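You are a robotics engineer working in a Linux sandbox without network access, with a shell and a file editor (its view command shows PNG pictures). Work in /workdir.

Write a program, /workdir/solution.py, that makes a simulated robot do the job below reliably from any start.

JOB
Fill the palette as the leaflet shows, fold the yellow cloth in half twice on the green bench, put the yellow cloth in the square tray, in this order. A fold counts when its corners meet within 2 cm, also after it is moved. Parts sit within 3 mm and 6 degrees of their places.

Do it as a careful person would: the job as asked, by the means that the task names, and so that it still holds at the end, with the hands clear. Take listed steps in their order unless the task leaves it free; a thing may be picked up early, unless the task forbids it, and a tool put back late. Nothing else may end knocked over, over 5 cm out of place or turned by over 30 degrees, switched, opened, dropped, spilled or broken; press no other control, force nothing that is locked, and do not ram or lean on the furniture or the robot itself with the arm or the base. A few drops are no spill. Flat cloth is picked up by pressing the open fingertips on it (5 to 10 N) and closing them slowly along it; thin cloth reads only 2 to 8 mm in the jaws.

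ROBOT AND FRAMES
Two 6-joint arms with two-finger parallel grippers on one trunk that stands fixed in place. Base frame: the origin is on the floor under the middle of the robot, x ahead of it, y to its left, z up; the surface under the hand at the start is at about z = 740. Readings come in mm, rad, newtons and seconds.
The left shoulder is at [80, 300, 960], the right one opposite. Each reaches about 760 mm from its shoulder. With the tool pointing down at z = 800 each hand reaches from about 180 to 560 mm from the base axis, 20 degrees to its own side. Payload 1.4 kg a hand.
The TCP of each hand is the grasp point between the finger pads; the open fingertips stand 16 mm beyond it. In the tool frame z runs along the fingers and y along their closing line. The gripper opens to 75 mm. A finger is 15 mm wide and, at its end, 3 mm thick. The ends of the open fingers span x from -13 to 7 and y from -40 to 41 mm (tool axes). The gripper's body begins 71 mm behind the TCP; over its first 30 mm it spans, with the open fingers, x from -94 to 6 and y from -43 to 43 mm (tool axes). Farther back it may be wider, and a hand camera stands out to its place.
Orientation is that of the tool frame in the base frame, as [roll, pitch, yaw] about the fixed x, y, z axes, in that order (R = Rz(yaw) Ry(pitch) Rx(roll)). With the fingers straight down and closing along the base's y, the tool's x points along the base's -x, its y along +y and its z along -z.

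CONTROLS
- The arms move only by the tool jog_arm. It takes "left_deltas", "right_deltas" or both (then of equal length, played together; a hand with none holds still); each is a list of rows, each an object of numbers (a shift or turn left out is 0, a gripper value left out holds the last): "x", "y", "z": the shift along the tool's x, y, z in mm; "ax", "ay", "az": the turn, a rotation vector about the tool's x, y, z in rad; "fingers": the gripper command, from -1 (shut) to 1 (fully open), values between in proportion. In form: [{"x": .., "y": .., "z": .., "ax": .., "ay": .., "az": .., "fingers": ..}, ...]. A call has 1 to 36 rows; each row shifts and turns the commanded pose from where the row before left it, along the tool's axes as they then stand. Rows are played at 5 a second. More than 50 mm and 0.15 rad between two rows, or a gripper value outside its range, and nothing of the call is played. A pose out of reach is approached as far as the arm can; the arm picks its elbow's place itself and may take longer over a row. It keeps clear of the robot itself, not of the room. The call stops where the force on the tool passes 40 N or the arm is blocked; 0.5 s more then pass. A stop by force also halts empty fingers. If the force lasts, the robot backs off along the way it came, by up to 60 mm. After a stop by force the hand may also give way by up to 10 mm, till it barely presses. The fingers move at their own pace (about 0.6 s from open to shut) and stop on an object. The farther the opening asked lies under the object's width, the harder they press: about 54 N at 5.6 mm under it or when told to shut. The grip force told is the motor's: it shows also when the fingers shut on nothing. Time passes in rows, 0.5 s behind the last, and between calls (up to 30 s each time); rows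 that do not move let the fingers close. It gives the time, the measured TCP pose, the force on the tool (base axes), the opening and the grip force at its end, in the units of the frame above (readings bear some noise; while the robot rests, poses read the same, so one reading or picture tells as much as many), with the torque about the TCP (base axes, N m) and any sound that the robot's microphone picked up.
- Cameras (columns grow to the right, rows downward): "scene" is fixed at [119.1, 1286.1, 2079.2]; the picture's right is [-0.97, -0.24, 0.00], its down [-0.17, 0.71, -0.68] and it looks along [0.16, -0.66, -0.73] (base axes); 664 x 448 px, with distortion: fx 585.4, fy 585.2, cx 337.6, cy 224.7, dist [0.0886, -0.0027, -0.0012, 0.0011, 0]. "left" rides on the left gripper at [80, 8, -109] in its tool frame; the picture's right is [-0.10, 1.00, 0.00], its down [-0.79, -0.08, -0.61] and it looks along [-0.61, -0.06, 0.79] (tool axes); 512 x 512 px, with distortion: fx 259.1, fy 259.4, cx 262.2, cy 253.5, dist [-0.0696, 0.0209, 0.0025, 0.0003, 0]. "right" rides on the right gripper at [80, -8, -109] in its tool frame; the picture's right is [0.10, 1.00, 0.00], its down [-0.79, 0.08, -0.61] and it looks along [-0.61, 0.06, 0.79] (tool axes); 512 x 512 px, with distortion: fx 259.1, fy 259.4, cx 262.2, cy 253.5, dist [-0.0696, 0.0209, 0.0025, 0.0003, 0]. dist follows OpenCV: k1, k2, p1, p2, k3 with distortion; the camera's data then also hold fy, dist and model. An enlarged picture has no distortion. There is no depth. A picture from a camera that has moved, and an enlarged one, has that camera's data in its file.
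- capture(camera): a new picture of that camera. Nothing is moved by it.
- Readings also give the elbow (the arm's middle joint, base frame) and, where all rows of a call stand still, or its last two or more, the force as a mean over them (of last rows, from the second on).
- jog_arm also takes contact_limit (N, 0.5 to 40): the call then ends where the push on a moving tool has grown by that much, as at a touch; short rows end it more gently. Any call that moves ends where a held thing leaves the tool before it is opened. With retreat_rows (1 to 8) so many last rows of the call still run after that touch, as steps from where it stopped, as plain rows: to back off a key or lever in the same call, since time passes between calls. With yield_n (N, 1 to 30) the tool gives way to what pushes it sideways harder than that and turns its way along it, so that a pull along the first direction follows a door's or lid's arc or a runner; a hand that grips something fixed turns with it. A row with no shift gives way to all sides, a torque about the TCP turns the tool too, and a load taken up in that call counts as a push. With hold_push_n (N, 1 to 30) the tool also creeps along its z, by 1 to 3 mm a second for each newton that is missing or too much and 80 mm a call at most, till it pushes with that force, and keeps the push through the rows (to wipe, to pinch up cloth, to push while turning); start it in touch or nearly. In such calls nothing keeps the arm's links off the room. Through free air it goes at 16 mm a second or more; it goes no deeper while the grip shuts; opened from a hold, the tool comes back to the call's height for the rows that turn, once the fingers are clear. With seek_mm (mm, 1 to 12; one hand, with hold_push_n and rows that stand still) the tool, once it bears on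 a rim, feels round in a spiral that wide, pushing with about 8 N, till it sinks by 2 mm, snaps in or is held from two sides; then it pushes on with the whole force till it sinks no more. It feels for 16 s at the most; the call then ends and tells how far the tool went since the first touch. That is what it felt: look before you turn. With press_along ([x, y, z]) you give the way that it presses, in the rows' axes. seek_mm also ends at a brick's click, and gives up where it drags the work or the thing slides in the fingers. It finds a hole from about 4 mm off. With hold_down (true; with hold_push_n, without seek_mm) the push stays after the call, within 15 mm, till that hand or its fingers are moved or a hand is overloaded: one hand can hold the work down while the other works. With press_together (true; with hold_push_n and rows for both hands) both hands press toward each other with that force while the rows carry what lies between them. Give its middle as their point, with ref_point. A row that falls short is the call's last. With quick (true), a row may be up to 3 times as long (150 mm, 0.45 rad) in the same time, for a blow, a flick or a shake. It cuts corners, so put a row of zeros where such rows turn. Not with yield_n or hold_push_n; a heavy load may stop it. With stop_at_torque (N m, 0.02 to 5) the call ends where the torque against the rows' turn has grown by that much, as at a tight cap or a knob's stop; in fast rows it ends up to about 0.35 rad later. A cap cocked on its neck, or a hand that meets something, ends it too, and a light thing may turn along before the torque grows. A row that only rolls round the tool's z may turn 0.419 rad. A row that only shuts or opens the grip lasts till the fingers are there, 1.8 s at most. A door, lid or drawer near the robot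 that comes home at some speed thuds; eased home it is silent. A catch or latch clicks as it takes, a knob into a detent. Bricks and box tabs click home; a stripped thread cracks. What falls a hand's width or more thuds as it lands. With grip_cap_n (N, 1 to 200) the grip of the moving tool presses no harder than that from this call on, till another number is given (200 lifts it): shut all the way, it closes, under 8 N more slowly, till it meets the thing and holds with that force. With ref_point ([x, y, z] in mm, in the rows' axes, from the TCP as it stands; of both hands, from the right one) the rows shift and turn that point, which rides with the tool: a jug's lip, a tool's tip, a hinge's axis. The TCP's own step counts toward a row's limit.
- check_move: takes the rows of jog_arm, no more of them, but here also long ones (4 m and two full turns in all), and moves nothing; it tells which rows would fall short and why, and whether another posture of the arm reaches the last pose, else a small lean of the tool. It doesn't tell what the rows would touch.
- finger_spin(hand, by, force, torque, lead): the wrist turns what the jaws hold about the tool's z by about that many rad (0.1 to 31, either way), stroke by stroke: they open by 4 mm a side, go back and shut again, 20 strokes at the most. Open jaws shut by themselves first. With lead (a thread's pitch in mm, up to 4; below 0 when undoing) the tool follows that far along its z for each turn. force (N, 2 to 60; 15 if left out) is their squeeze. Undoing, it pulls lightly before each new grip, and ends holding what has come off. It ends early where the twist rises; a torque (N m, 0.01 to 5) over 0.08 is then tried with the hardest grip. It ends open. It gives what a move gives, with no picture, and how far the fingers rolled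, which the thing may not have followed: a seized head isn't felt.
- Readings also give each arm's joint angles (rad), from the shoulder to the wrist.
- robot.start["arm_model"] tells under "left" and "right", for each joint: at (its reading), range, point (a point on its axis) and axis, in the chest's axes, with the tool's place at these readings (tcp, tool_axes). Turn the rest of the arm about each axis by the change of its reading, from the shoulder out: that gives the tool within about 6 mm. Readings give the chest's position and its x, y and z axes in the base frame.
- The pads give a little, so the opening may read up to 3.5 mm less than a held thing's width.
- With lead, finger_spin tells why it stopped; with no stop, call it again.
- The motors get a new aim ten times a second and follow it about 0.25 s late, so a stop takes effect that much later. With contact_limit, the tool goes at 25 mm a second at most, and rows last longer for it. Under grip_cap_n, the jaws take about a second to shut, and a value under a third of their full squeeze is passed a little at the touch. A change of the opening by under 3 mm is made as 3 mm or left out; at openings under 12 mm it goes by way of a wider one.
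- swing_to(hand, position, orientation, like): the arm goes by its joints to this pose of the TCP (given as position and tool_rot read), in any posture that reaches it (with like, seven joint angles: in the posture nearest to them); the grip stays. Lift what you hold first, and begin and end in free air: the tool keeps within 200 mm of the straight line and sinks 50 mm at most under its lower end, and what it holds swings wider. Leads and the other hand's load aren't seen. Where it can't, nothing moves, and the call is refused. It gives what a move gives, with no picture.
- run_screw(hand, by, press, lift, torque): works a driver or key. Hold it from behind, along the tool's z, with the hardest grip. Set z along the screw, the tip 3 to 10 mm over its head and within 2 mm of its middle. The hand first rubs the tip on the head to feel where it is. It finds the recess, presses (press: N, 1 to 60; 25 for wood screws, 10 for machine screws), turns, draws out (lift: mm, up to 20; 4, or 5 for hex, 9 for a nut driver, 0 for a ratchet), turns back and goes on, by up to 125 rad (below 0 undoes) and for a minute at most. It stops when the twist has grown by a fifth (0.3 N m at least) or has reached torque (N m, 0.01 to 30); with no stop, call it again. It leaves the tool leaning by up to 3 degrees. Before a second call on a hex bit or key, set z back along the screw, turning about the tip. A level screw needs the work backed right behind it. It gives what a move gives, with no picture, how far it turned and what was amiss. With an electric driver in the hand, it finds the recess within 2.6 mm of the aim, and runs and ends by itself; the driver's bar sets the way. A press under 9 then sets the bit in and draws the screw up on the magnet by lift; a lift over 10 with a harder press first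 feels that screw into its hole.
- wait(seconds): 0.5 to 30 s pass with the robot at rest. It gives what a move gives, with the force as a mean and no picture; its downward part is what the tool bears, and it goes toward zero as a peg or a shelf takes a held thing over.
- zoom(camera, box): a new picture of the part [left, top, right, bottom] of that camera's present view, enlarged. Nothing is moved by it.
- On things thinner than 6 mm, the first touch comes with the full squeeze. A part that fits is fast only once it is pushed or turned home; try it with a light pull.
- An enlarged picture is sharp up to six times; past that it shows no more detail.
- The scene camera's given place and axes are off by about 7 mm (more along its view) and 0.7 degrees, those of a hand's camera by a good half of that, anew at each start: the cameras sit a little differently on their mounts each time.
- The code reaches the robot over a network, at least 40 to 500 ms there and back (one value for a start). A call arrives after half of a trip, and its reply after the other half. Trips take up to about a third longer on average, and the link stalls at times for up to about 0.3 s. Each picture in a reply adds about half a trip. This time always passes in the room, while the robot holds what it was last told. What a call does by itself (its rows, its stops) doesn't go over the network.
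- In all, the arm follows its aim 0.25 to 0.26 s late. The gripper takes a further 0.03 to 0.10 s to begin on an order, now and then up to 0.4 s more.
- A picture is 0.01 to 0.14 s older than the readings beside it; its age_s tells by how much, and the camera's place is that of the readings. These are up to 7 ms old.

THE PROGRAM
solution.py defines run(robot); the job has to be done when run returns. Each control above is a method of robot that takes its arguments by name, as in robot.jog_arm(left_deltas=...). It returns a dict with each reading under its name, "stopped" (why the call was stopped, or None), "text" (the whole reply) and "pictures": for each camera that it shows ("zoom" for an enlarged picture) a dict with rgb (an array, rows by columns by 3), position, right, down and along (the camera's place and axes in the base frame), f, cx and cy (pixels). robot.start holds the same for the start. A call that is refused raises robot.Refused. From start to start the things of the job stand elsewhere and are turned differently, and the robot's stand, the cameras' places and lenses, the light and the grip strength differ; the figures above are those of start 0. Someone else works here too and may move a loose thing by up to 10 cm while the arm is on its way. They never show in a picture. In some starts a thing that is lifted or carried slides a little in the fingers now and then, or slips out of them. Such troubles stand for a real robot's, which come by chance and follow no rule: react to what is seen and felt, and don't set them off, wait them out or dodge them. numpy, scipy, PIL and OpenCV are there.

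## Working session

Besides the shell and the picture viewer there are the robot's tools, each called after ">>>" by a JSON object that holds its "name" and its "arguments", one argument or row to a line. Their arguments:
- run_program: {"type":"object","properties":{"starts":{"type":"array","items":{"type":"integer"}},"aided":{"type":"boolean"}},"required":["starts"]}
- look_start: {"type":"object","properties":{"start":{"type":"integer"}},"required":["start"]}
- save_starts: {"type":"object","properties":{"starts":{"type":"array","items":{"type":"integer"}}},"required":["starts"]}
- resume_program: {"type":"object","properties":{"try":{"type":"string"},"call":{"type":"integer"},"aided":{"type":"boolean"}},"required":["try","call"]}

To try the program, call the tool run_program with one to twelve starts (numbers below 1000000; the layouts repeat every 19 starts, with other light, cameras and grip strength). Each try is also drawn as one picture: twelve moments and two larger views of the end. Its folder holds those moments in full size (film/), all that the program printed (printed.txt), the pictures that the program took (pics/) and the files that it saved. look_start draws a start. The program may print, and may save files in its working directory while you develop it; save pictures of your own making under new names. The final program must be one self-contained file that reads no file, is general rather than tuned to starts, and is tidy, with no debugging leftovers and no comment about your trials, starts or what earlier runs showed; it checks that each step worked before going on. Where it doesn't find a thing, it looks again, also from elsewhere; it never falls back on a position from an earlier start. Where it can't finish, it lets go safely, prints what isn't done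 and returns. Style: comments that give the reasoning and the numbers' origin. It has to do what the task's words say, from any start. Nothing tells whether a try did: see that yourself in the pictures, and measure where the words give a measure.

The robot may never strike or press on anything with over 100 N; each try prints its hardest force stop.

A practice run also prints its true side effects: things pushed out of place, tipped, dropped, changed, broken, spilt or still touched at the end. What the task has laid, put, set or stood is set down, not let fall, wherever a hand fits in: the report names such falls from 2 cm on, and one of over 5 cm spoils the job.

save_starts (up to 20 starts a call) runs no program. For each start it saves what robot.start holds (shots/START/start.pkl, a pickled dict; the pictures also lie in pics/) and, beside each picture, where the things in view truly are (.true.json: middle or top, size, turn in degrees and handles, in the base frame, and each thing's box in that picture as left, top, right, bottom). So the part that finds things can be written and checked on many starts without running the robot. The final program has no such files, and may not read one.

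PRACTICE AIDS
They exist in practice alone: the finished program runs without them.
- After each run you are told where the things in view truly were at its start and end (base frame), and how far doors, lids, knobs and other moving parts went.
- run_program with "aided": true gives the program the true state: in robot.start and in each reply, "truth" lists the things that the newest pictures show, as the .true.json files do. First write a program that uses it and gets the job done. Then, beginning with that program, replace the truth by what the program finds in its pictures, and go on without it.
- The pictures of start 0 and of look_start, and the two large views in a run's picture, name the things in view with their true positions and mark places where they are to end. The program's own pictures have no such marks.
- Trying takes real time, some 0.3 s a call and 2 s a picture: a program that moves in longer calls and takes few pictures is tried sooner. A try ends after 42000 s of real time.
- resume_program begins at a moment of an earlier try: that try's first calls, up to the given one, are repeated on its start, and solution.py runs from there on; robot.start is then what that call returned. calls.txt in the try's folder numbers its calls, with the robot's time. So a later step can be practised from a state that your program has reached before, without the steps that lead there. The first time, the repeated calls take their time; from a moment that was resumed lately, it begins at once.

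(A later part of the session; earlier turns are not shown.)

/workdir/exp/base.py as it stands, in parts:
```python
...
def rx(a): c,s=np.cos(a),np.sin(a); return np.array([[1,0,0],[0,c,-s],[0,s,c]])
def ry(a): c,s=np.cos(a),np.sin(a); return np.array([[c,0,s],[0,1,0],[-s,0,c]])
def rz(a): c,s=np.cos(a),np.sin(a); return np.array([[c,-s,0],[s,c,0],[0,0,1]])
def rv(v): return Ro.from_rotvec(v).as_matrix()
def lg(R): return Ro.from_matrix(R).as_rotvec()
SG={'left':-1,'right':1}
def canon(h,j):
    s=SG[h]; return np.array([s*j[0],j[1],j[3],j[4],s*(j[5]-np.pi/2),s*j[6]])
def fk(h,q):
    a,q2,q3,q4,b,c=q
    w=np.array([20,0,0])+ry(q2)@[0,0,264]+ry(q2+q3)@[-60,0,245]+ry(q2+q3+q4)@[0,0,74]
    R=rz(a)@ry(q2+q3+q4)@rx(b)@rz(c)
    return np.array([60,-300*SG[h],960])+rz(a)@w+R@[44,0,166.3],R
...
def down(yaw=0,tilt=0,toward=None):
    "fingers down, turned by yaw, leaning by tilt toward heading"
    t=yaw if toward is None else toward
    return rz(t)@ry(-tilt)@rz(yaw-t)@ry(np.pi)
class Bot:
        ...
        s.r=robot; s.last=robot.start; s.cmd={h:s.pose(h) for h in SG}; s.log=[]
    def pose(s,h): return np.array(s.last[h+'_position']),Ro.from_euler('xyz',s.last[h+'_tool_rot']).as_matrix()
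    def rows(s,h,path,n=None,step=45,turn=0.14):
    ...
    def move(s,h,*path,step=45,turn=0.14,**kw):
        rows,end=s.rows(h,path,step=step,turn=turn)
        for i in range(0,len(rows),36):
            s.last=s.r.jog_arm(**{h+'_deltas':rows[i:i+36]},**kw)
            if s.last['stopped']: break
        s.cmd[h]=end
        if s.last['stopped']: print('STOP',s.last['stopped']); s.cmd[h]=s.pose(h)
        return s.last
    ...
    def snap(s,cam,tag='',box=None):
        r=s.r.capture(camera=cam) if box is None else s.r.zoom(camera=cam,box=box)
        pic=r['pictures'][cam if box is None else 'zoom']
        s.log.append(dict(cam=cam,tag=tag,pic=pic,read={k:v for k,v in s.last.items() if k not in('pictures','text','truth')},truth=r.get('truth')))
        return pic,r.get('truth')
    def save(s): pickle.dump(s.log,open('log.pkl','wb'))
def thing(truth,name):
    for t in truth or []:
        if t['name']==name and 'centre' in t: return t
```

```bash
cd /workdir; cat > exp/vis.py <<'E'
import numpy as np, cv2
from scipy.ndimage import map_coordinates
from base import *
class View:
    def __init__(s,pic,R=None,C=None):
        s.rgb=pic['rgb']; s.f=np.array([pic['f'],pic.get('fy',pic['f'])]); s.c=np.array([pic['cx'],pic['cy']])
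        s.dist=np.array(pic.get('dist',np.zeros(5)),float)
        s.R=np.c_[pic['right'],pic['down'],pic['along']] if R is None else R
        s.C=np.array(pic['position'],float) if C is None else C
    def proj(s,P):
        q=(np.asarray(P,float)-s.C)@s.R; x,y=q[...,0]/q[...,2],q[...,1]/q[...,2]; k1,k2,p1,p2,k3=s.dist
        r=x*x+y*y; g=1+r*(k1+r*(k2+r*k3))
        return np.stack([x*g+2*p1*x*y+p2*(r+2*x*x),y*g+p1*(r+2*y*y)+2*p2*x*y],-1)*s.f+s.c
    def ray(s,px):
        K=np.array([[s.f[0],0,s.c[0]],[0,s.f[1],s.c[1]],[0,0,1]])
        u=cv2.undistortPointsIter(np.asarray(px,float).reshape(-1,1,2),K,s.dist,None,None,(1,12,0)).reshape(-1,2)
        return (np.c_[u,np.ones(len(u))]@s.R.T).reshape(np.shape(px)[:-1]+(3,))
    def plane(s,px,z):
        d=s.ray(px); return s.C+d*((z-s.C[2])/d[...,2:3])
    def ortho(s,img,z,mid,n,res):
        g=(np.arange(n)-(n-1)/2)*res; X,Y=np.meshgrid(g+mid[0],g+mid[1])
        u=s.proj(np.dstack([X,Y,np.full_like(X,z)])).astype('f4')
        return cv2.remap(img,u[...,0],u[...,1],cv2.INTER_LINEAR)
WELLS=[(x,y) for y in (32,-32) for x in (-77,-43,-9,25)]
def rect_edges(c,hx,hy,z,step,sign,inset=2):
    P=[];N=[]
    for ax,h,o in ((0,hx,hy),(1,hy,hx)):
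        for sg in (-1,1):
            for t in np.linspace(-o+inset,o-inset,max(2,int(2*o/step))):
                p=np.zeros(3);n=np.zeros(3);p[ax]=sg*h;p[1-ax]=t;n[ax]=sg*sign;P.append(p+[c[0],c[1],z]);N.append(n)
    return P,N
def pal_model():
    P,N=rect_edges((0,0),100,60,16,5,-1)
    for w in WELLS:
        a,b=rect_edges(w,13.8,19.8,16,4,1);P+=a;N+=b
    return np.array(P),np.array(N)
def edge_search(g,u,n,rng):
    t=np.arange(-rng,rng+.01,.5); S=u[:,None]+n[:,None]*t[None,:,None]
    v=map_coordinates(g,[S[...,1],S[...,0]],order=1,mode='nearest'); d=v[:,3:]-v[:,:-3]; tt=(t[3:]+t[:-3])/2
    k=np.clip(d.argmax(1),1,d.shape[1]-2); i=np.arange(len(u)); a,b,c=d[i,k-1],d[i,k],d[i,k+1]
    off=tt[k]+.5*np.clip(.5*(a-c)/np.minimum(a-2*b+c,-1e-6),-1,1)
    return off,b
def fit_cam(v,P,N,g,ranges=(8,6,4,3,2.5)):
    for rng in ranges:
        u=v.proj(P); T=np.cross(N,[0,0,1]); t=v.proj(P+T)-u; n=np.c_[-t[:,1],t[:,0]]; n/=np.linalg.norm(n,axis=1)[:,None]
        n*=np.sign(((v.proj(P+N)-u)*n).sum(1))[:,None]
        off,s=edge_search(g,u,n,rng); ok=(s>12)&(u>3).all(1)&(u<508).all(1)&(u[:,1]<330)
        tg=u+n*off[:,None]; mid=P.mean(0)
        for it in range(4):
            def res(d):
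                Q=rv(d[:3]); w=View.__new__(View); w.__dict__.update(v.__dict__); w.R=Q@v.R; w.C=Q@(v.C-mid)+mid+d[3:]
                return ((w.proj(P)-tg)*n).sum(1)[ok],w
            r,_=res(np.zeros(6)); J=np.array([(res(e*1e-4)[0]-r)/1e-4 for e in np.eye(6)]).T
            w=1/(1+(r/(rng/6))**2); v=res(-np.linalg.solve(J.T@(J*w[:,None]),J.T@(w*r)))[1]
    return v,np.median(np.abs(r)),(np.abs(r)<1).sum()
def pal_search(v,mid,n=220,res=2.):
    I=v.rgb.astype('f4'); m=np.clip((I.min(2)-90)/40,0,1)*np.clip((I[...,2]-I[...,1]+14)/10,0,1)
    o=v.ortho(m,756,mid,n,res); best=(-1e9,)
    g=(np.arange(131)-65)*res; X,Y=np.meshgrid(g,g)
    for yaw in np.radians(np.arange(-120,-60,2)):
        x,y=X*np.cos(yaw)+Y*np.sin(yaw),-X*np.sin(yaw)+Y*np.cos(yaw)
        T=np.where((abs(x)<100)&(abs(y)<60),1.,np.where((abs(x)<110)&(abs(y)<70),-1.,0))
        for w in WELLS: T[(abs(x-w[0])<13.8)&(abs(y-w[1])<19.8)]=-1
        r=cv2.filter2D(o,-1,T.astype('f4'),borderType=cv2.BORDER_CONSTANT); j,i=np.unravel_index(r.argmax(),r.shape)
        if r.max()>best[0]: best=(r.max(),mid[0]+(i-(n-1)/2)*res,mid[1]+(j-(n-1)/2)*res,yaw)
    return best
E
cat > exp/an1.py <<'E'
import sys; from vis import *
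np.set_printoptions(precision=2)
for run in sys.argv[1:]:
    L=pickle.load(open(f'../runs/{run}/log.pkl','rb')); out=[]
    pal=thing(L[0]['truth'],'china palette'); pc=np.array(pal['centre'])-[0,0,8]; Rp=rz(np.radians(pal['yaw']))
    P0,N0=pal_model()
    for l in L:
        v=View(l['pic']); s,x,y,yaw=pal_search(v,pc)
        P=P0@rz(yaw).T+[x,y,740]; N=N0@rz(yaw).T
        w,e,k=fit_cam(v,P,N,cv2.GaussianBlur(v.rgb[...,2].astype('f4'),(0,0),.6))
        Q=Rp@rz(yaw).T; R=Q@w.R; C=Q@(w.C-[x,y,740])+pc
        p=np.array(l['read']['left_position']); Rt=Ro.from_euler('xyz',l['read']['left_tool_rot']).as_matrix()
        tcp=C+R@v.R.T@(p-v.C)
        print(int(s),round(e,2),k,'cam',C-v.C,'rot',np.degrees(lg(R@v.R.T)),'tcp',tcp-p)
        if k>200 and e<.3: out.append(dict(R=R,C=C,R0=v.R,C0=v.C,p=p,Rt=Rt,q=canon('left',l['read']['left_joint angles'])))
    pickle.dump(out,open(f'cal_{run}.pkl','wb'))
E
cd exp; time python3 an1.py 004_start0 004_start9
```

```text
3240 0.22 337 cam [ 3.25 -6.8  -1.07] rot [-1.2  -0.63  3.08] tcp [ 5.52 -4.31  0.3 ]
3158 0.18 338 cam [-3.95 -5.55 -1.02] rot [-0.04 -0.68  3.2 ] tcp [ 0.51 -3.91 -0.61]
2735 0.21 333 cam [10.74  4.25  2.49] rot [-1.19 -0.17  2.93] tcp [7.08 3.14 0.94]
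3140 0.23 349 cam [-2.19 -5.18 -2.32] rot [-0.67 -1.17  3.32] tcp [ 2.79 -4.12 -0.93]
3176 0.23 352 cam [ 9.16 -2.48  0.03] rot [-0.44 -0.26  2.92] tcp [ 7.87 -0.57  0.02]
3211 0.18 318 cam [ 0.63 -6.92 -1.61] rot [-1.14 -0.66  3.1 ] tcp [ 3.74 -5.08 -0.08]
3018 0.17 277 cam [ 3.07 -5.52 -1.59] rot [-1.54 -0.66  2.94] tcp [ 3.91 -2.83 -0.52]
3247 0.17 365 cam [-3.71 -4.57 -2.92] rot [-1.09 -1.02  3.25] tcp [ 0.94 -4.   -1.18]
3160 0.21 368 cam [-0.95 -5.76 -1.38] rot [-0.52 -0.85  3.21] tcp [ 1.96 -2.8  -0.12]
3368 0.19 358 cam [ 6.47 -4.54 -0.24] rot [-0.42 -0.5   3.02] tcp [ 6.66 -1.86  0.23]
3160 0.22 331 cam [11.27  5.55  2.25] rot [-1.21  0.41  2.88] tcp [7.52 3.69 0.91]
2522 0.16 248 cam [-6.5  -2.41 -2.55] rot [-1.6   0.05  3.06] tcp [-2.26 -2.75 -0.33]
3315 0.2 368 cam [ 8.19 -4.57 -0.49] rot [ 0.02 -0.08  3.05] tcp [ 8.84 -1.99 -0.41]
3306 0.21 348 cam [ 9.38 -4.23 -0.42] rot [-0.58 -0.4   3.07] tcp [ 9.65 -1.52 -0.01]
3074 0.23 289 cam [ 5.5  -5.29  1.42] rot [-0.56  0.15  3.28] tcp [ 8.28 -1.93  1.76]
3095 0.26 319 cam [-2.11 -5.93 -1.69] rot [-0.02 -0.93  3.07] tcp [ 1.07 -3.65 -0.98]
3193 0.17 368 cam [ 1.15 -5.23 -4.28] rot [-0.65 -1.59  3.04] tcp [ 3.86 -3.12 -2.58]
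3130 0.2 340 cam [-3.45 -5.7  -2.91] rot [-0.8  -1.08  3.06] tcp [-0.15 -3.36 -1.22]
3131 0.2 360 cam [-9.    0.39 -1.07] rot [-0.3  -1.48  3.41] tcp [-3.17 -1.66 -1.43]
3349 0.22 368 cam [ 9.08 -1.19 -2.74] rot [ 0.05 -1.18  3.01] tcp [ 7.12  0.5  -2.05]
3020 0.23 329 cam [11.91  4.96  2.3 ] rot [-1.38  0.64  2.72] tcp [9.15 3.82 1.17]
3048 0.22 345 cam [ 7.52 -3.32  1.05] rot [-1.05 -0.43  3.08] tcp [ 5.76 -0.85  0.81]
2776 0.21 336 cam [10.62  5.05  1.69] rot [-1.15 -0.42  2.97] tcp [7.86 3.8  0.43]
2965 0.21 312 cam [-6.59 -3.63 -2.5 ] rot [-0.6  -0.95  3.31] tcp [-1.44 -4.15 -1.74]
3420 0.18 357 cam [9.64 0.06 3.01] rot [-0.96  0.53  2.72] tcp [7.89 1.17 2.19]
3344 0.17 366 cam [ 5.51 -5.57  0.38] rot [-1.01 -0.35  3.19] tcp [ 6.1  -2.64  0.89]
2891 0.24 331 cam [ 7.45  1.07 -5.21] rot [-0.82 -0.79  0.3 ] tcp [ 9.01  0.03 -3.68]
1982 0.24 330 cam [-3.32  7.2  -2.34] rot [-0.47 -0.86  0.27] tcp [-2.08  6.42 -2.62]
2487 0.25 325 cam [ 4.09  6.02 -3.36] rot [-0.57 -1.03  0.23] tcp [ 5.58  5.49 -1.95]
3101 0.27 368 cam [ 6.18 -1.5  -3.85] rot [-0.81 -1.37  0.42] tcp [ 8.5  -1.93 -0.77]
2528 0.26 348 cam [ 3.71  7.04 -5.95] rot [-0.61 -1.09  0.56] tcp [ 5.59  6.36 -5.23]
2482 0.32 313 cam [ 6.88  0.85 -6.64] rot [-0.98 -0.61  0.63] tcp [ 8.45 -0.24 -5.25]
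2746 0.18 271 cam [ 7.27  3.94 -3.65] rot [-1.07 -0.68  0.29] tcp [ 8.36  2.72 -2.49]
2345 0.35 366 cam [ 3.42 -3.51 -7.31] rot [-0.88 -1.19  0.74] tcp [ 6.46 -4.7  -5.6 ]
2638 0.27 290 cam [ 8.95  2.05 -3.29] rot [-0.63 -0.16  0.3 ] tcp [ 9.21  1.61 -3.01]
2737 0.28 359 cam [ 4.45  5.2  -3.02] rot [-0.88 -0.81  0.19] tcp [ 5.68  4.01 -2.44]
2617 0.23 360 cam [ 5.73  0.93 -6.74] rot [-0.85 -1.03  0.67] tcp [ 8.07  0.08 -5.11]
2454 0.27 359 cam [ 4.74  4.1  -6.38] rot [-0.59 -1.14  0.43] tcp [ 6.96  3.4  -5.17]
2388 0.26 328 cam [-2.84  8.12 -3.94] rot [-0.67 -0.73  0.39] tcp [-1.67  6.81 -4.39]
2443 0.17 232 cam [ 3.65 -4.93 -4.87] rot [-1.21 -0.8   0.5 ] tcp [ 5.74 -6.64 -2.52]
2852 0.29 292 cam [ 7.77  0.82 -2.77] rot [-0.99 -0.75 -0.07] tcp [ 8.8  -0.7  -0.93]
2587 0.25 347 cam [ 4.63  5.34 -6.94] rot [-0.48 -1.36  0.53] tcp [ 7.29  5.06 -5.28]
2653 0.23 367 cam [ 4.74  0.76 -5.79] rot [-0.94 -1.13  0.65] tcp [ 7.16 -0.14 -3.82]
2465 0.31 359 cam [ 4.46  2.86 -7.17] rot [-0.97 -1.27  0.74] tcp [ 7.    1.69 -5.84]
2347 0.3 316 cam [ 3.36 -0.5  -7.4 ] rot [-0.94 -1.25  0.61] tcp [ 6.06 -1.56 -5.37]
2838 0.24 368 cam [ 7.13  3.48 -2.21] rot [-0.93 -0.7   0.03] tcp [ 8.18  2.12 -1.39]
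2060 0.27 360 cam [  0.5   -2.64 -11.13] rot [-1.26 -0.83  1.35] tcp [  3.38  -5.99 -10.5 ]
2031 0.32 357 cam [  3.    -3.31 -10.85] rot [-0.87 -0.88  0.9 ] tcp [  5.74  -5.21 -10.06]
3039 0.2 368 cam [ 0.24 -8.02 -4.47] rot [-1.18 -1.    0.48] tcp [  2.75 -10.1   -2.7 ]
2777 0.28 354 cam [ 5.9  -1.68 -7.53] rot [-0.96 -1.06  0.41] tcp [ 8.42 -3.26 -5.72]
2572 0.23 360 cam [-1.29 -3.68 -9.45] rot [-1.17 -1.28  1.22] tcp [ 2.7  -6.55 -8.62]
2754 0.29 361 cam [-2.3  -7.57 -5.1 ] rot [-1.25 -0.75  0.53] tcp [ -0.25 -10.29  -4.12]
real	0m12.407s
user	0m12.094s
sys	0m0.409s
```

```bash
cd /workdir/exp; cat > an2.py <<'E'
import sys; from vis import *
from scipy.optimize import least_squares
np.set_printoptions(precision=2)
def frames(h,q):
    a,q2,q3,q4,b,c=q; B=np.array([60,-300*SG[h],960]); A=rz(a)
    p2=B+A@[20,0,0]; p3=p2+A@ry(q2)@[0,0,264]; p4=p3+A@ry(q2+q3)@[-60,0,245]; R4=A@ry(q2+q3+q4); w=p4+R4@[0,0,74]; R5=R4@rx(b)
    return [B,p2,p3,p4,w,w],[np.array([0,0,1.]),A[:,1],A[:,1],A[:,1],R4[:,0],R5[:,2]],R5@rz(c)
def torques(h,q):
    P,A,R=frames(h,q); ms=[(1.2,(P[1]+P[2])/2,1),(1.,(P[2]+P[3])/2,2),(.45,(P[3]+P[4])/2,3),(.4,P[4],4),(.7,P[4]+R@[10,0,70],5)]
    return np.array([sum(np.cross((c-P[j])/1000,[0,0,-9.81*m])@A[j] for m,c,k in ms if k>=j) for j in range(6)])
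for run in sys.argv[1:]:
    D=pickle.load(open(f'cal_{run}.pkl','rb'))
    Rc=np.mean([d['Rt'].T@d['R0'] for d in D],0); tc=np.mean([d['Rt'].T@(d['C0']-d['p']) for d in D],0); print(Rc.round(3),tc)
    qs=np.array([d['q'] for d in D]); dirs=np.sign(np.diff(qs,axis=0,prepend=qs[:1]*0)); T=np.array([torques('left',q) for q in qs])
    for name,use in (('offs',[0]),('+sag',[0,1]),('+sag+dir',[0,1,2]),('+sag+gain',[0,1,3]),('+sag+sign',[0,1,4]),('all',[0,1,2,3,4])):
        def res(x,show=False):
            r=[];X=x[10:].reshape(-1,6)
            for d,t,di in zip(D,T,dirs):
                F=np.array([np.ones(6),t*[1,.2,.2,1,1,1],di,d['q']-qs.mean(0),np.tanh(t/.05)])[use]
                p,R=fk('left',d['q']+np.radians((X*F).sum(0)))
                C=d['p']-fk('left',d['q'])[0]+p+R@(tc+x[:3]); RC=R@rv(np.radians(x[3:6]))@Rc
                Q=rz(np.radians(x[9])); pc=np.array([300,320,756.]); Ct=Q@(d['C']-pc)+pc+x[6:9]; Rt=Q@d['R']
                tt=Rc.T@(-tc)
                r.append(np.r_[C+RC@tt-Ct-Rt@tt,np.degrees(lg(RC@Rt.T))*3])
            r=np.array(r)
            if show: return r
            return np.r_[r.ravel(),x[:3]/6,x[3:6],x[6:10]/.6,x[10:]/4]
        s=least_squares(res,np.zeros(10+6*len(use))); r=res(s.x,True)
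        print(name,'rms',r.std(0)/[1,1,1,3,3,3],'cam',s.x[:6]); print(s.x[10:].reshape(-1,6))
E
python3 an2.py 004_start0 004_start9
```

```text
[[-0.1  -0.79 -0.61]
 [ 0.99 -0.08 -0.06]
 [-0.   -0.61  0.79]] [  80.59    7.33 -108.28]
offs rms [0.67 0.64 0.34 0.22 0.23 0.16] cam [-2.61 -1.89 -1.38 -0.34 -0.16 -0.1 ]
[[ 0.74 -0.17  0.45 -0.63  1.26 -3.3 ]]
+sag rms [0.4  0.6  0.35 0.22 0.16 0.16] cam [-2.77 -1.96 -0.18 -0.29 -0.23 -0.1 ]
[[ 0.74 -0.19  0.32 -0.2   1.21 -3.27]
 [ 0.    0.02 -0.09  0.78 -0.87  0.77]]
+sag+dir rms [0.39 0.56 0.35 0.23 0.16 0.09] cam [-2.97 -2.01 -0.11 -0.27 -0.23 -0.09]
[[ 0.74 -0.21  0.05 -0.19  1.19 -3.27]
 [ 0.    0.05  0.14  0.69 -0.99  1.25]
 [-0.07  0.    0.02 -0.02 -0.02 -0.09]]
+sag+gain rms [0.42 0.54 0.32 0.22 0.17 0.14] cam [-2.75 -2.08 -0.45 -0.29 -0.24 -0.09]
[[ 0.75  0.15 -0.2  -0.29  1.21 -3.26]
 [ 0.   -0.18  0.41  0.56 -0.78  0.5 ]
 [-0.19  0.44  0.22  0.06  0.04 -0.12]]
+sag+sign rms [0.41 0.58 0.33 0.22 0.16 0.16] cam [-2.77 -1.94 -0.16 -0.29 -0.26 -0.1 ]
[[ 0.74 -0.08  0.13 -0.19  1.22 -3.29]
 [ 0.    0.01 -0.06  0.78  0.31 -0.03]
 [-0.   -0.08  0.13 -0.01 -0.17  0.16]]
all rms [0.41 0.51 0.31 0.22 0.17 0.09] cam [-2.91 -2.07 -0.36 -0.28 -0.27 -0.09]
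[[ 0.75  0.09 -0.16 -0.26  1.2  -3.27]
 [ 0.   -0.2   0.52  0.58 -0.06  0.01]
 [-0.04 -0.01  0.01 -0.02 -0.02 -0.11]
 [-0.15  0.48  0.2   0.11 -0.06  0.01]
 [-0.    0.09 -0.16 -0.01 -0.15  0.18]]
[[-0.1  -0.79 -0.61]
 [ 0.99 -0.08 -0.06]
 [ 0.   -0.61  0.79]] [  80.07    8.33 -108.65]
offs rms [1.   0.55 0.58 0.15 0.23 0.17] cam [-7.3   1.82  3.25 -0.26 -0.24 -0.14]
[[ 0.49 -0.35  0.57 -0.78  1.2   0.  ]]
+sag rms [0.82 0.61 0.41 0.17 0.17 0.16] cam [-7.3   1.78  5.93 -0.2  -0.23 -0.13]
[[ 0.49 -0.97  0.01 -0.22  1.15  0.05]
 [ 0.    0.28  0.18  0.81  0.7  -0.18]]
+sag+dir rms [0.84 0.52 0.41 0.16 0.19 0.12] cam [-7.44  1.72  5.13 -0.22 -0.26 -0.13]
[[ 0.51 -0.82  0.27 -0.37  1.15  0.03]
 [-0.    0.23  0.02  0.84  0.39  0.18]
 [-0.06 -0.    0.    0.04 -0.05 -0.05]]
+sag+gain rms [0.7  0.57 0.4  0.16 0.22 0.16] cam [-7.28  1.78  5.09 -0.23 -0.23 -0.13]
[[ 0.49 -0.33  0.48 -0.4   1.18  0.04]
 [ 0.   -0.09 -0.14  1.31  0.21 -0.26]
 [-0.    0.54  0.17  0.88 -0.18 -0.03]]
+sag+sign rms [0.82 0.6  0.42 0.17 0.17 0.16] cam [-7.3   1.78  5.95 -0.2  -0.23 -0.13]
[[ 0.49 -0.49  0.   -0.21  1.15  0.04]
 [-0.    0.28  0.19  0.73  0.71 -0.04]
 [ 0.   -0.49  0.    0.03 -0.   -0.03]]
all rms [0.71 0.48 0.4  0.14 0.21 0.14] cam [-7.37  1.74  5.04 -0.24 -0.24 -0.13]
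[[ 0.51 -0.16  0.28 -0.42  1.17  0.02]
 [ 0.   -0.1  -0.19  1.23  0.78 -0.03]
 [-0.08 -0.   -0.01 -0.   -0.05 -0.06]
 [ 0.2   0.55  0.17  0.9   0.15  0.01]
 [-0.   -0.16  0.28  0.03 -0.04  0.1 ]]
```

```bash
cd /workdir
cat > exp/e2.py <<'E'
def run(robot):
    b=Bot(robot)
    def show(tag):
        c=thing(b.last['truth'],'yellow cloth')
        print(tag,b.last['time'],b.pose('right')[0],np.array(b.last['right_ft_force']),b.last['right_gripper_width'],b.last['stopped'],c and (c['own_corners'],c['lies_open']))
    c=thing(robot.start['truth'],'yellow cloth'); oc=np.array(c['own_corners'])
    b.move('left',([300,330,960],down(-1.2,0.6)))
    p=oc[2]+[-12,8,0]
    R=down(0.6)
    b.move('right',([p[0],p[1],850],R,-0.2)); b.snap('right')
    b.move('right',([p[0],p[1],775],R)); b.snap('right'); show('above')
    b.move('right',([p[0],p[1],735],R),contact_limit=4); show('touch'); b.snap('right')
    b.last=robot.jog_arm(right_deltas=[{'fingers':f} for f in np.linspace(-.2,-1,6)]+[{}]*3,hold_push_n=6); show('pinch'); b.snap('right')
    b.cmd['right']=b.pose('right')
    for z in (800,900,1000,1100,1180):
        b.move('right',([400,-50,z],R)); show('lift')
    b.snap('right'); b.snap('left'); b.snap('scene',box=[280,100,460,270])
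    b.last=robot.wait(seconds=2); show('hang')
    b.move('right',([420,50,1050],R)); show('lay')
    b.move('right',([420,20,950],R),([420,-40,860],R),([420,-130,790],R),step=20); show('lay')
    b.move('right',([420,-130,790],R,0.5),([420,-130,790],R,0.5),([350,-200,950],R,0.5)); show('lay')
    b.snap('left'); b.snap('scene',box=[280,130,460,300])
    b.save()
E
cat exp/base.py exp/e2.py > solution.py
```

```text
(no output)
```

>>> {"name": "run_program", "arguments": {
  "starts": [0],
  "aided": true
}}

```text
start 0: the program ran to its end; ended at 27 s after 23 calls; force stops 1, the hardest at 46 N; side effects: none; picture: runs/005_start0/film.png
truly, at the start (base frame, mm): china palette middle [254.0, 324.0, 748.0], turned -87.0 degrees; yellow paint pan middle [501.0, 333.0, 749.0], turned 176.0 degrees; orange paint pan middle [309.0, 170.0, 749.0], turned 100.0 degrees; red paint pan middle [450.0, 298.0, 758.0], turned 0.0 degrees; purple paint pan middle [443.0, 368.0, 758.0], turned 105.0 degrees; blue paint pan middle [463.0, 200.0, 755.0], turned -171.0 degrees; green paint pan middle [395.0, 299.0, 758.0], turned 86.0 degrees; brown paint pan middle [467.0, 443.0, 758.0], turned 19.0 degrees; black paint pan middle [366.0, 158.0, 749.0], turned -22.0 degrees; yellow cloth middle [393.0, 13.0, 759.0], its own corners [[321.0, 6.0, 741.0], [405.0, -57.0, 741.0], [456.0, -59.0, 741.0], [457.0, 156.0, 741.0]], 27% lying open; green bench top [550.0, 250.0, 740.0], turned -90.0 degrees; square tray top [305.0, -291.0, 745.0], turned -82.0 degrees; pan board middle [415.0, 330.0, 744.0], turned -90.0 degrees; square tray middle [305.0, -291.0, 755.0], turned -82.0 degrees
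truly, at the end (base frame, mm): china palette middle [254.0, 324.0, 748.0], turned -87.0 degrees; yellow paint pan middle [501.0, 333.0, 749.0], turned 176.0 degrees; orange paint pan middle [309.0, 170.0, 749.0], turned 100.0 degrees; red paint pan middle [450.0, 298.0, 758.0], turned 0.0 degrees; purple paint pan middle [443.0, 368.0, 758.0], turned 105.0 degrees; blue paint pan middle [463.0, 200.0, 755.0], turned -171.0 degrees; green paint pan middle [395.0, 299.0, 758.0], turned 86.0 degrees; brown paint pan middle [467.0, 443.0, 758.0], turned 19.0 degrees; black paint pan middle [366.0, 158.0, 749.0], turned -22.0 degrees; yellow cloth middle [403.0, -31.0, 752.0], its own corners [[318.0, 3.0, 741.0], [400.0, -83.0, 741.0], [530.0, -129.0, 741.0], [459.0, 141.0, 741.0]], 44% lying open; green bench top [550.0, 250.0, 740.0], turned -90.0 degrees; square tray top [305.0, -291.0, 745.0], turned -82.0 degrees; square tray middle [305.0, -291.0, 755.0], turned -82.0 degrees; pan board middle [415.0, 330.0, 744.0], turned -90.0 degrees; palette leaflet middle [728.0, 270.0, 873.0], turned -108.0 degrees
above 5.3 [444.5 -47.7 776.4] [4.  1.6 0.4] 30.4 None ([[321.0, 6.0, 741.0], [405.0, -57.0, 741.0], [456.0, -59.0, 741.0], [457.0, 156.0, 741.0]], 0.27)
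STOP stopped in row 1 (right hand): the force on the tool changed by as much as was asked; the commanded pose now lies on the row's line, as far along as the tool got
touch 7.0 [445.9 -48.5 765.6] [-0.7 -0.2  0. ] 30.4 stopped in row 1 (right hand): the force on the tool changed by as much as was asked; the commanded pose now lies on the row's line, as far along as the tool got ([[321.0, 6.0, 741.0], [405.0, -57.0, 741.0], [455.0, -61.0, 741.0], [457.0, 156.0, 741.0]], 0.27)
pinch 11.1 [445.2 -48.  760.7] [-2.  -0.3  5.6] 0.0 None ([[321.0, 6.0, 741.0], [405.0, -57.0, 741.0], [461.0, -67.0, 741.0], [457.0, 156.0, 741.0]], 0.28)
lift 12.2 [397.6 -51.1 777.9] [ 2.3  3.  -0.2] 0.0 None ([[321.0, 6.0, 741.0], [404.0, -59.0, 741.0], [441.0, -74.0, 741.0], [457.0, 156.0, 741.0]], 0.29)
lift 13.4 [398.5 -51.6 875.8] [-0.7 -0.7 -0.4] 0.0 None ([[321.0, 6.0, 741.0], [404.0, -59.0, 741.0], [441.0, -74.0, 741.0], [457.0, 156.0, 741.0]], 0.29)
lift 14.6 [397.4 -52.9 946.5] [-0.6 -0.2 -1.1] 0.0 None ([[321.0, 6.0, 741.0], [404.0, -59.0, 741.0], [441.0, -74.0, 741.0], [457.0, 156.0, 741.0]], 0.29)
lift 15.3 [396.9 -53.  946.8] [-0.5  0.1  0.4] 0.0 None ([[321.0, 6.0, 741.0], [404.0, -59.0, 741.0], [441.0, -74.0, 741.0], [457.0, 156.0, 741.0]], 0.29)
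lift 16.1 [396.3 -53.2 949.3] [2.3 2.  0. ] 0.0 None ([[321.0, 6.0, 741.0], [404.0, -59.0, 741.0], [441.0, -74.0, 741.0], [457.0, 156.0, 741.0]], 0.29)
hang 19.1 [396.2 -53.3 949.7] [1.4 0.3 1.3] 0.0 None ([[321.0, 6.0, 741.0], [404.0, -59.0, 741.0], [441.0, -74.0, 741.0], [457.0, 156.0, 741.0]], 0.29)
lay 20.6 [413.3  29.2 853. ] [0.1 0.5 1.5] 0.0 None ([[321.0, 6.0, 741.0], [404.0, -59.0, 741.0], [441.0, -74.0, 741.0], [457.0, 156.0, 741.0]], 0.29)
STOP stopped in row 14 (right hand): the force on the tool passed its limit at 46 N (the readings are from after the stop); the commanded pose is now the measured one
lay 23.9 [397.4 -10.8 763.6] [-1.9 -1.9  1.3] 0.0 stopped in row 14 (right hand): the force on the tool passed its limit at 46 N (the readings are from after the stop); the commanded pose is now the measured one ([[319.0, 6.0, 741.0], [404.0, -61.0, 741.0], [448.0, -76.0, 741.0], [457.0, 156.0, 741.0]], 0.29)
lay 26.3 [ 354.  -194.9  935.8] [1.6 0.  0. ] 56.3 None ([[318.0, 3.0, 741.0], [400.0, -83.0, 741.0], [530.0, -129.0, 741.0], [459.0, 141.0, 741.0]], 0.44)
```

```bash
cd /workdir; cat > exp/sheet.py <<'E'
import sys,pickle,cv2,numpy as np
def sheet(ims,cols=4,size=384,out='/workdir/v/a.png',tags=None):
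    o=[]
    for k,i in enumerate(ims):
        s=size/max(i.shape[:2]); r=cv2.resize(i,None,fx=s,fy=s,interpolation=cv2.INTER_AREA if s<1 else cv2.INTER_CUBIC)
        c=np.zeros((size,size,3),np.uint8); c[:min(size,r.shape[0]),:min(size,r.shape[1])]=r[:size,:size]
        if tags: cv2.putText(c,str(tags[k]),(3,14),0,.45,(0,0,0),3); cv2.putText(c,str(tags[k]),(3,14),0,.45,(255,255,255),1)
        o.append(c)
    while len(o)%cols: o.append(np.zeros_like(o[0]))
    cv2.imwrite(out,np.vstack([np.hstack(o[i:i+cols]) for i in range(0,len(o),cols)]))
if __name__=='__main__':
    L=pickle.load(open(f'/workdir/runs/{sys.argv[1]}/log.pkl','rb'))
    ids=eval(sys.argv[2]) if len(sys.argv)>2 else range(len(L))
    sheet([L[i]['pic']['rgb'][:,:,::-1] for i in ids],int(sys.argv[3]) if len(sys.argv)>3 else 4,int(sys.argv[4]) if len(sys.argv)>4 else 384,tags=[f"{i} {L[i]['cam']} {L[i]['tag']}" for i in ids])
E
python3 exp/sheet.py 005_start0 "[0,1,2,3,4,6,7,8]"
```

```text
(no output)
```

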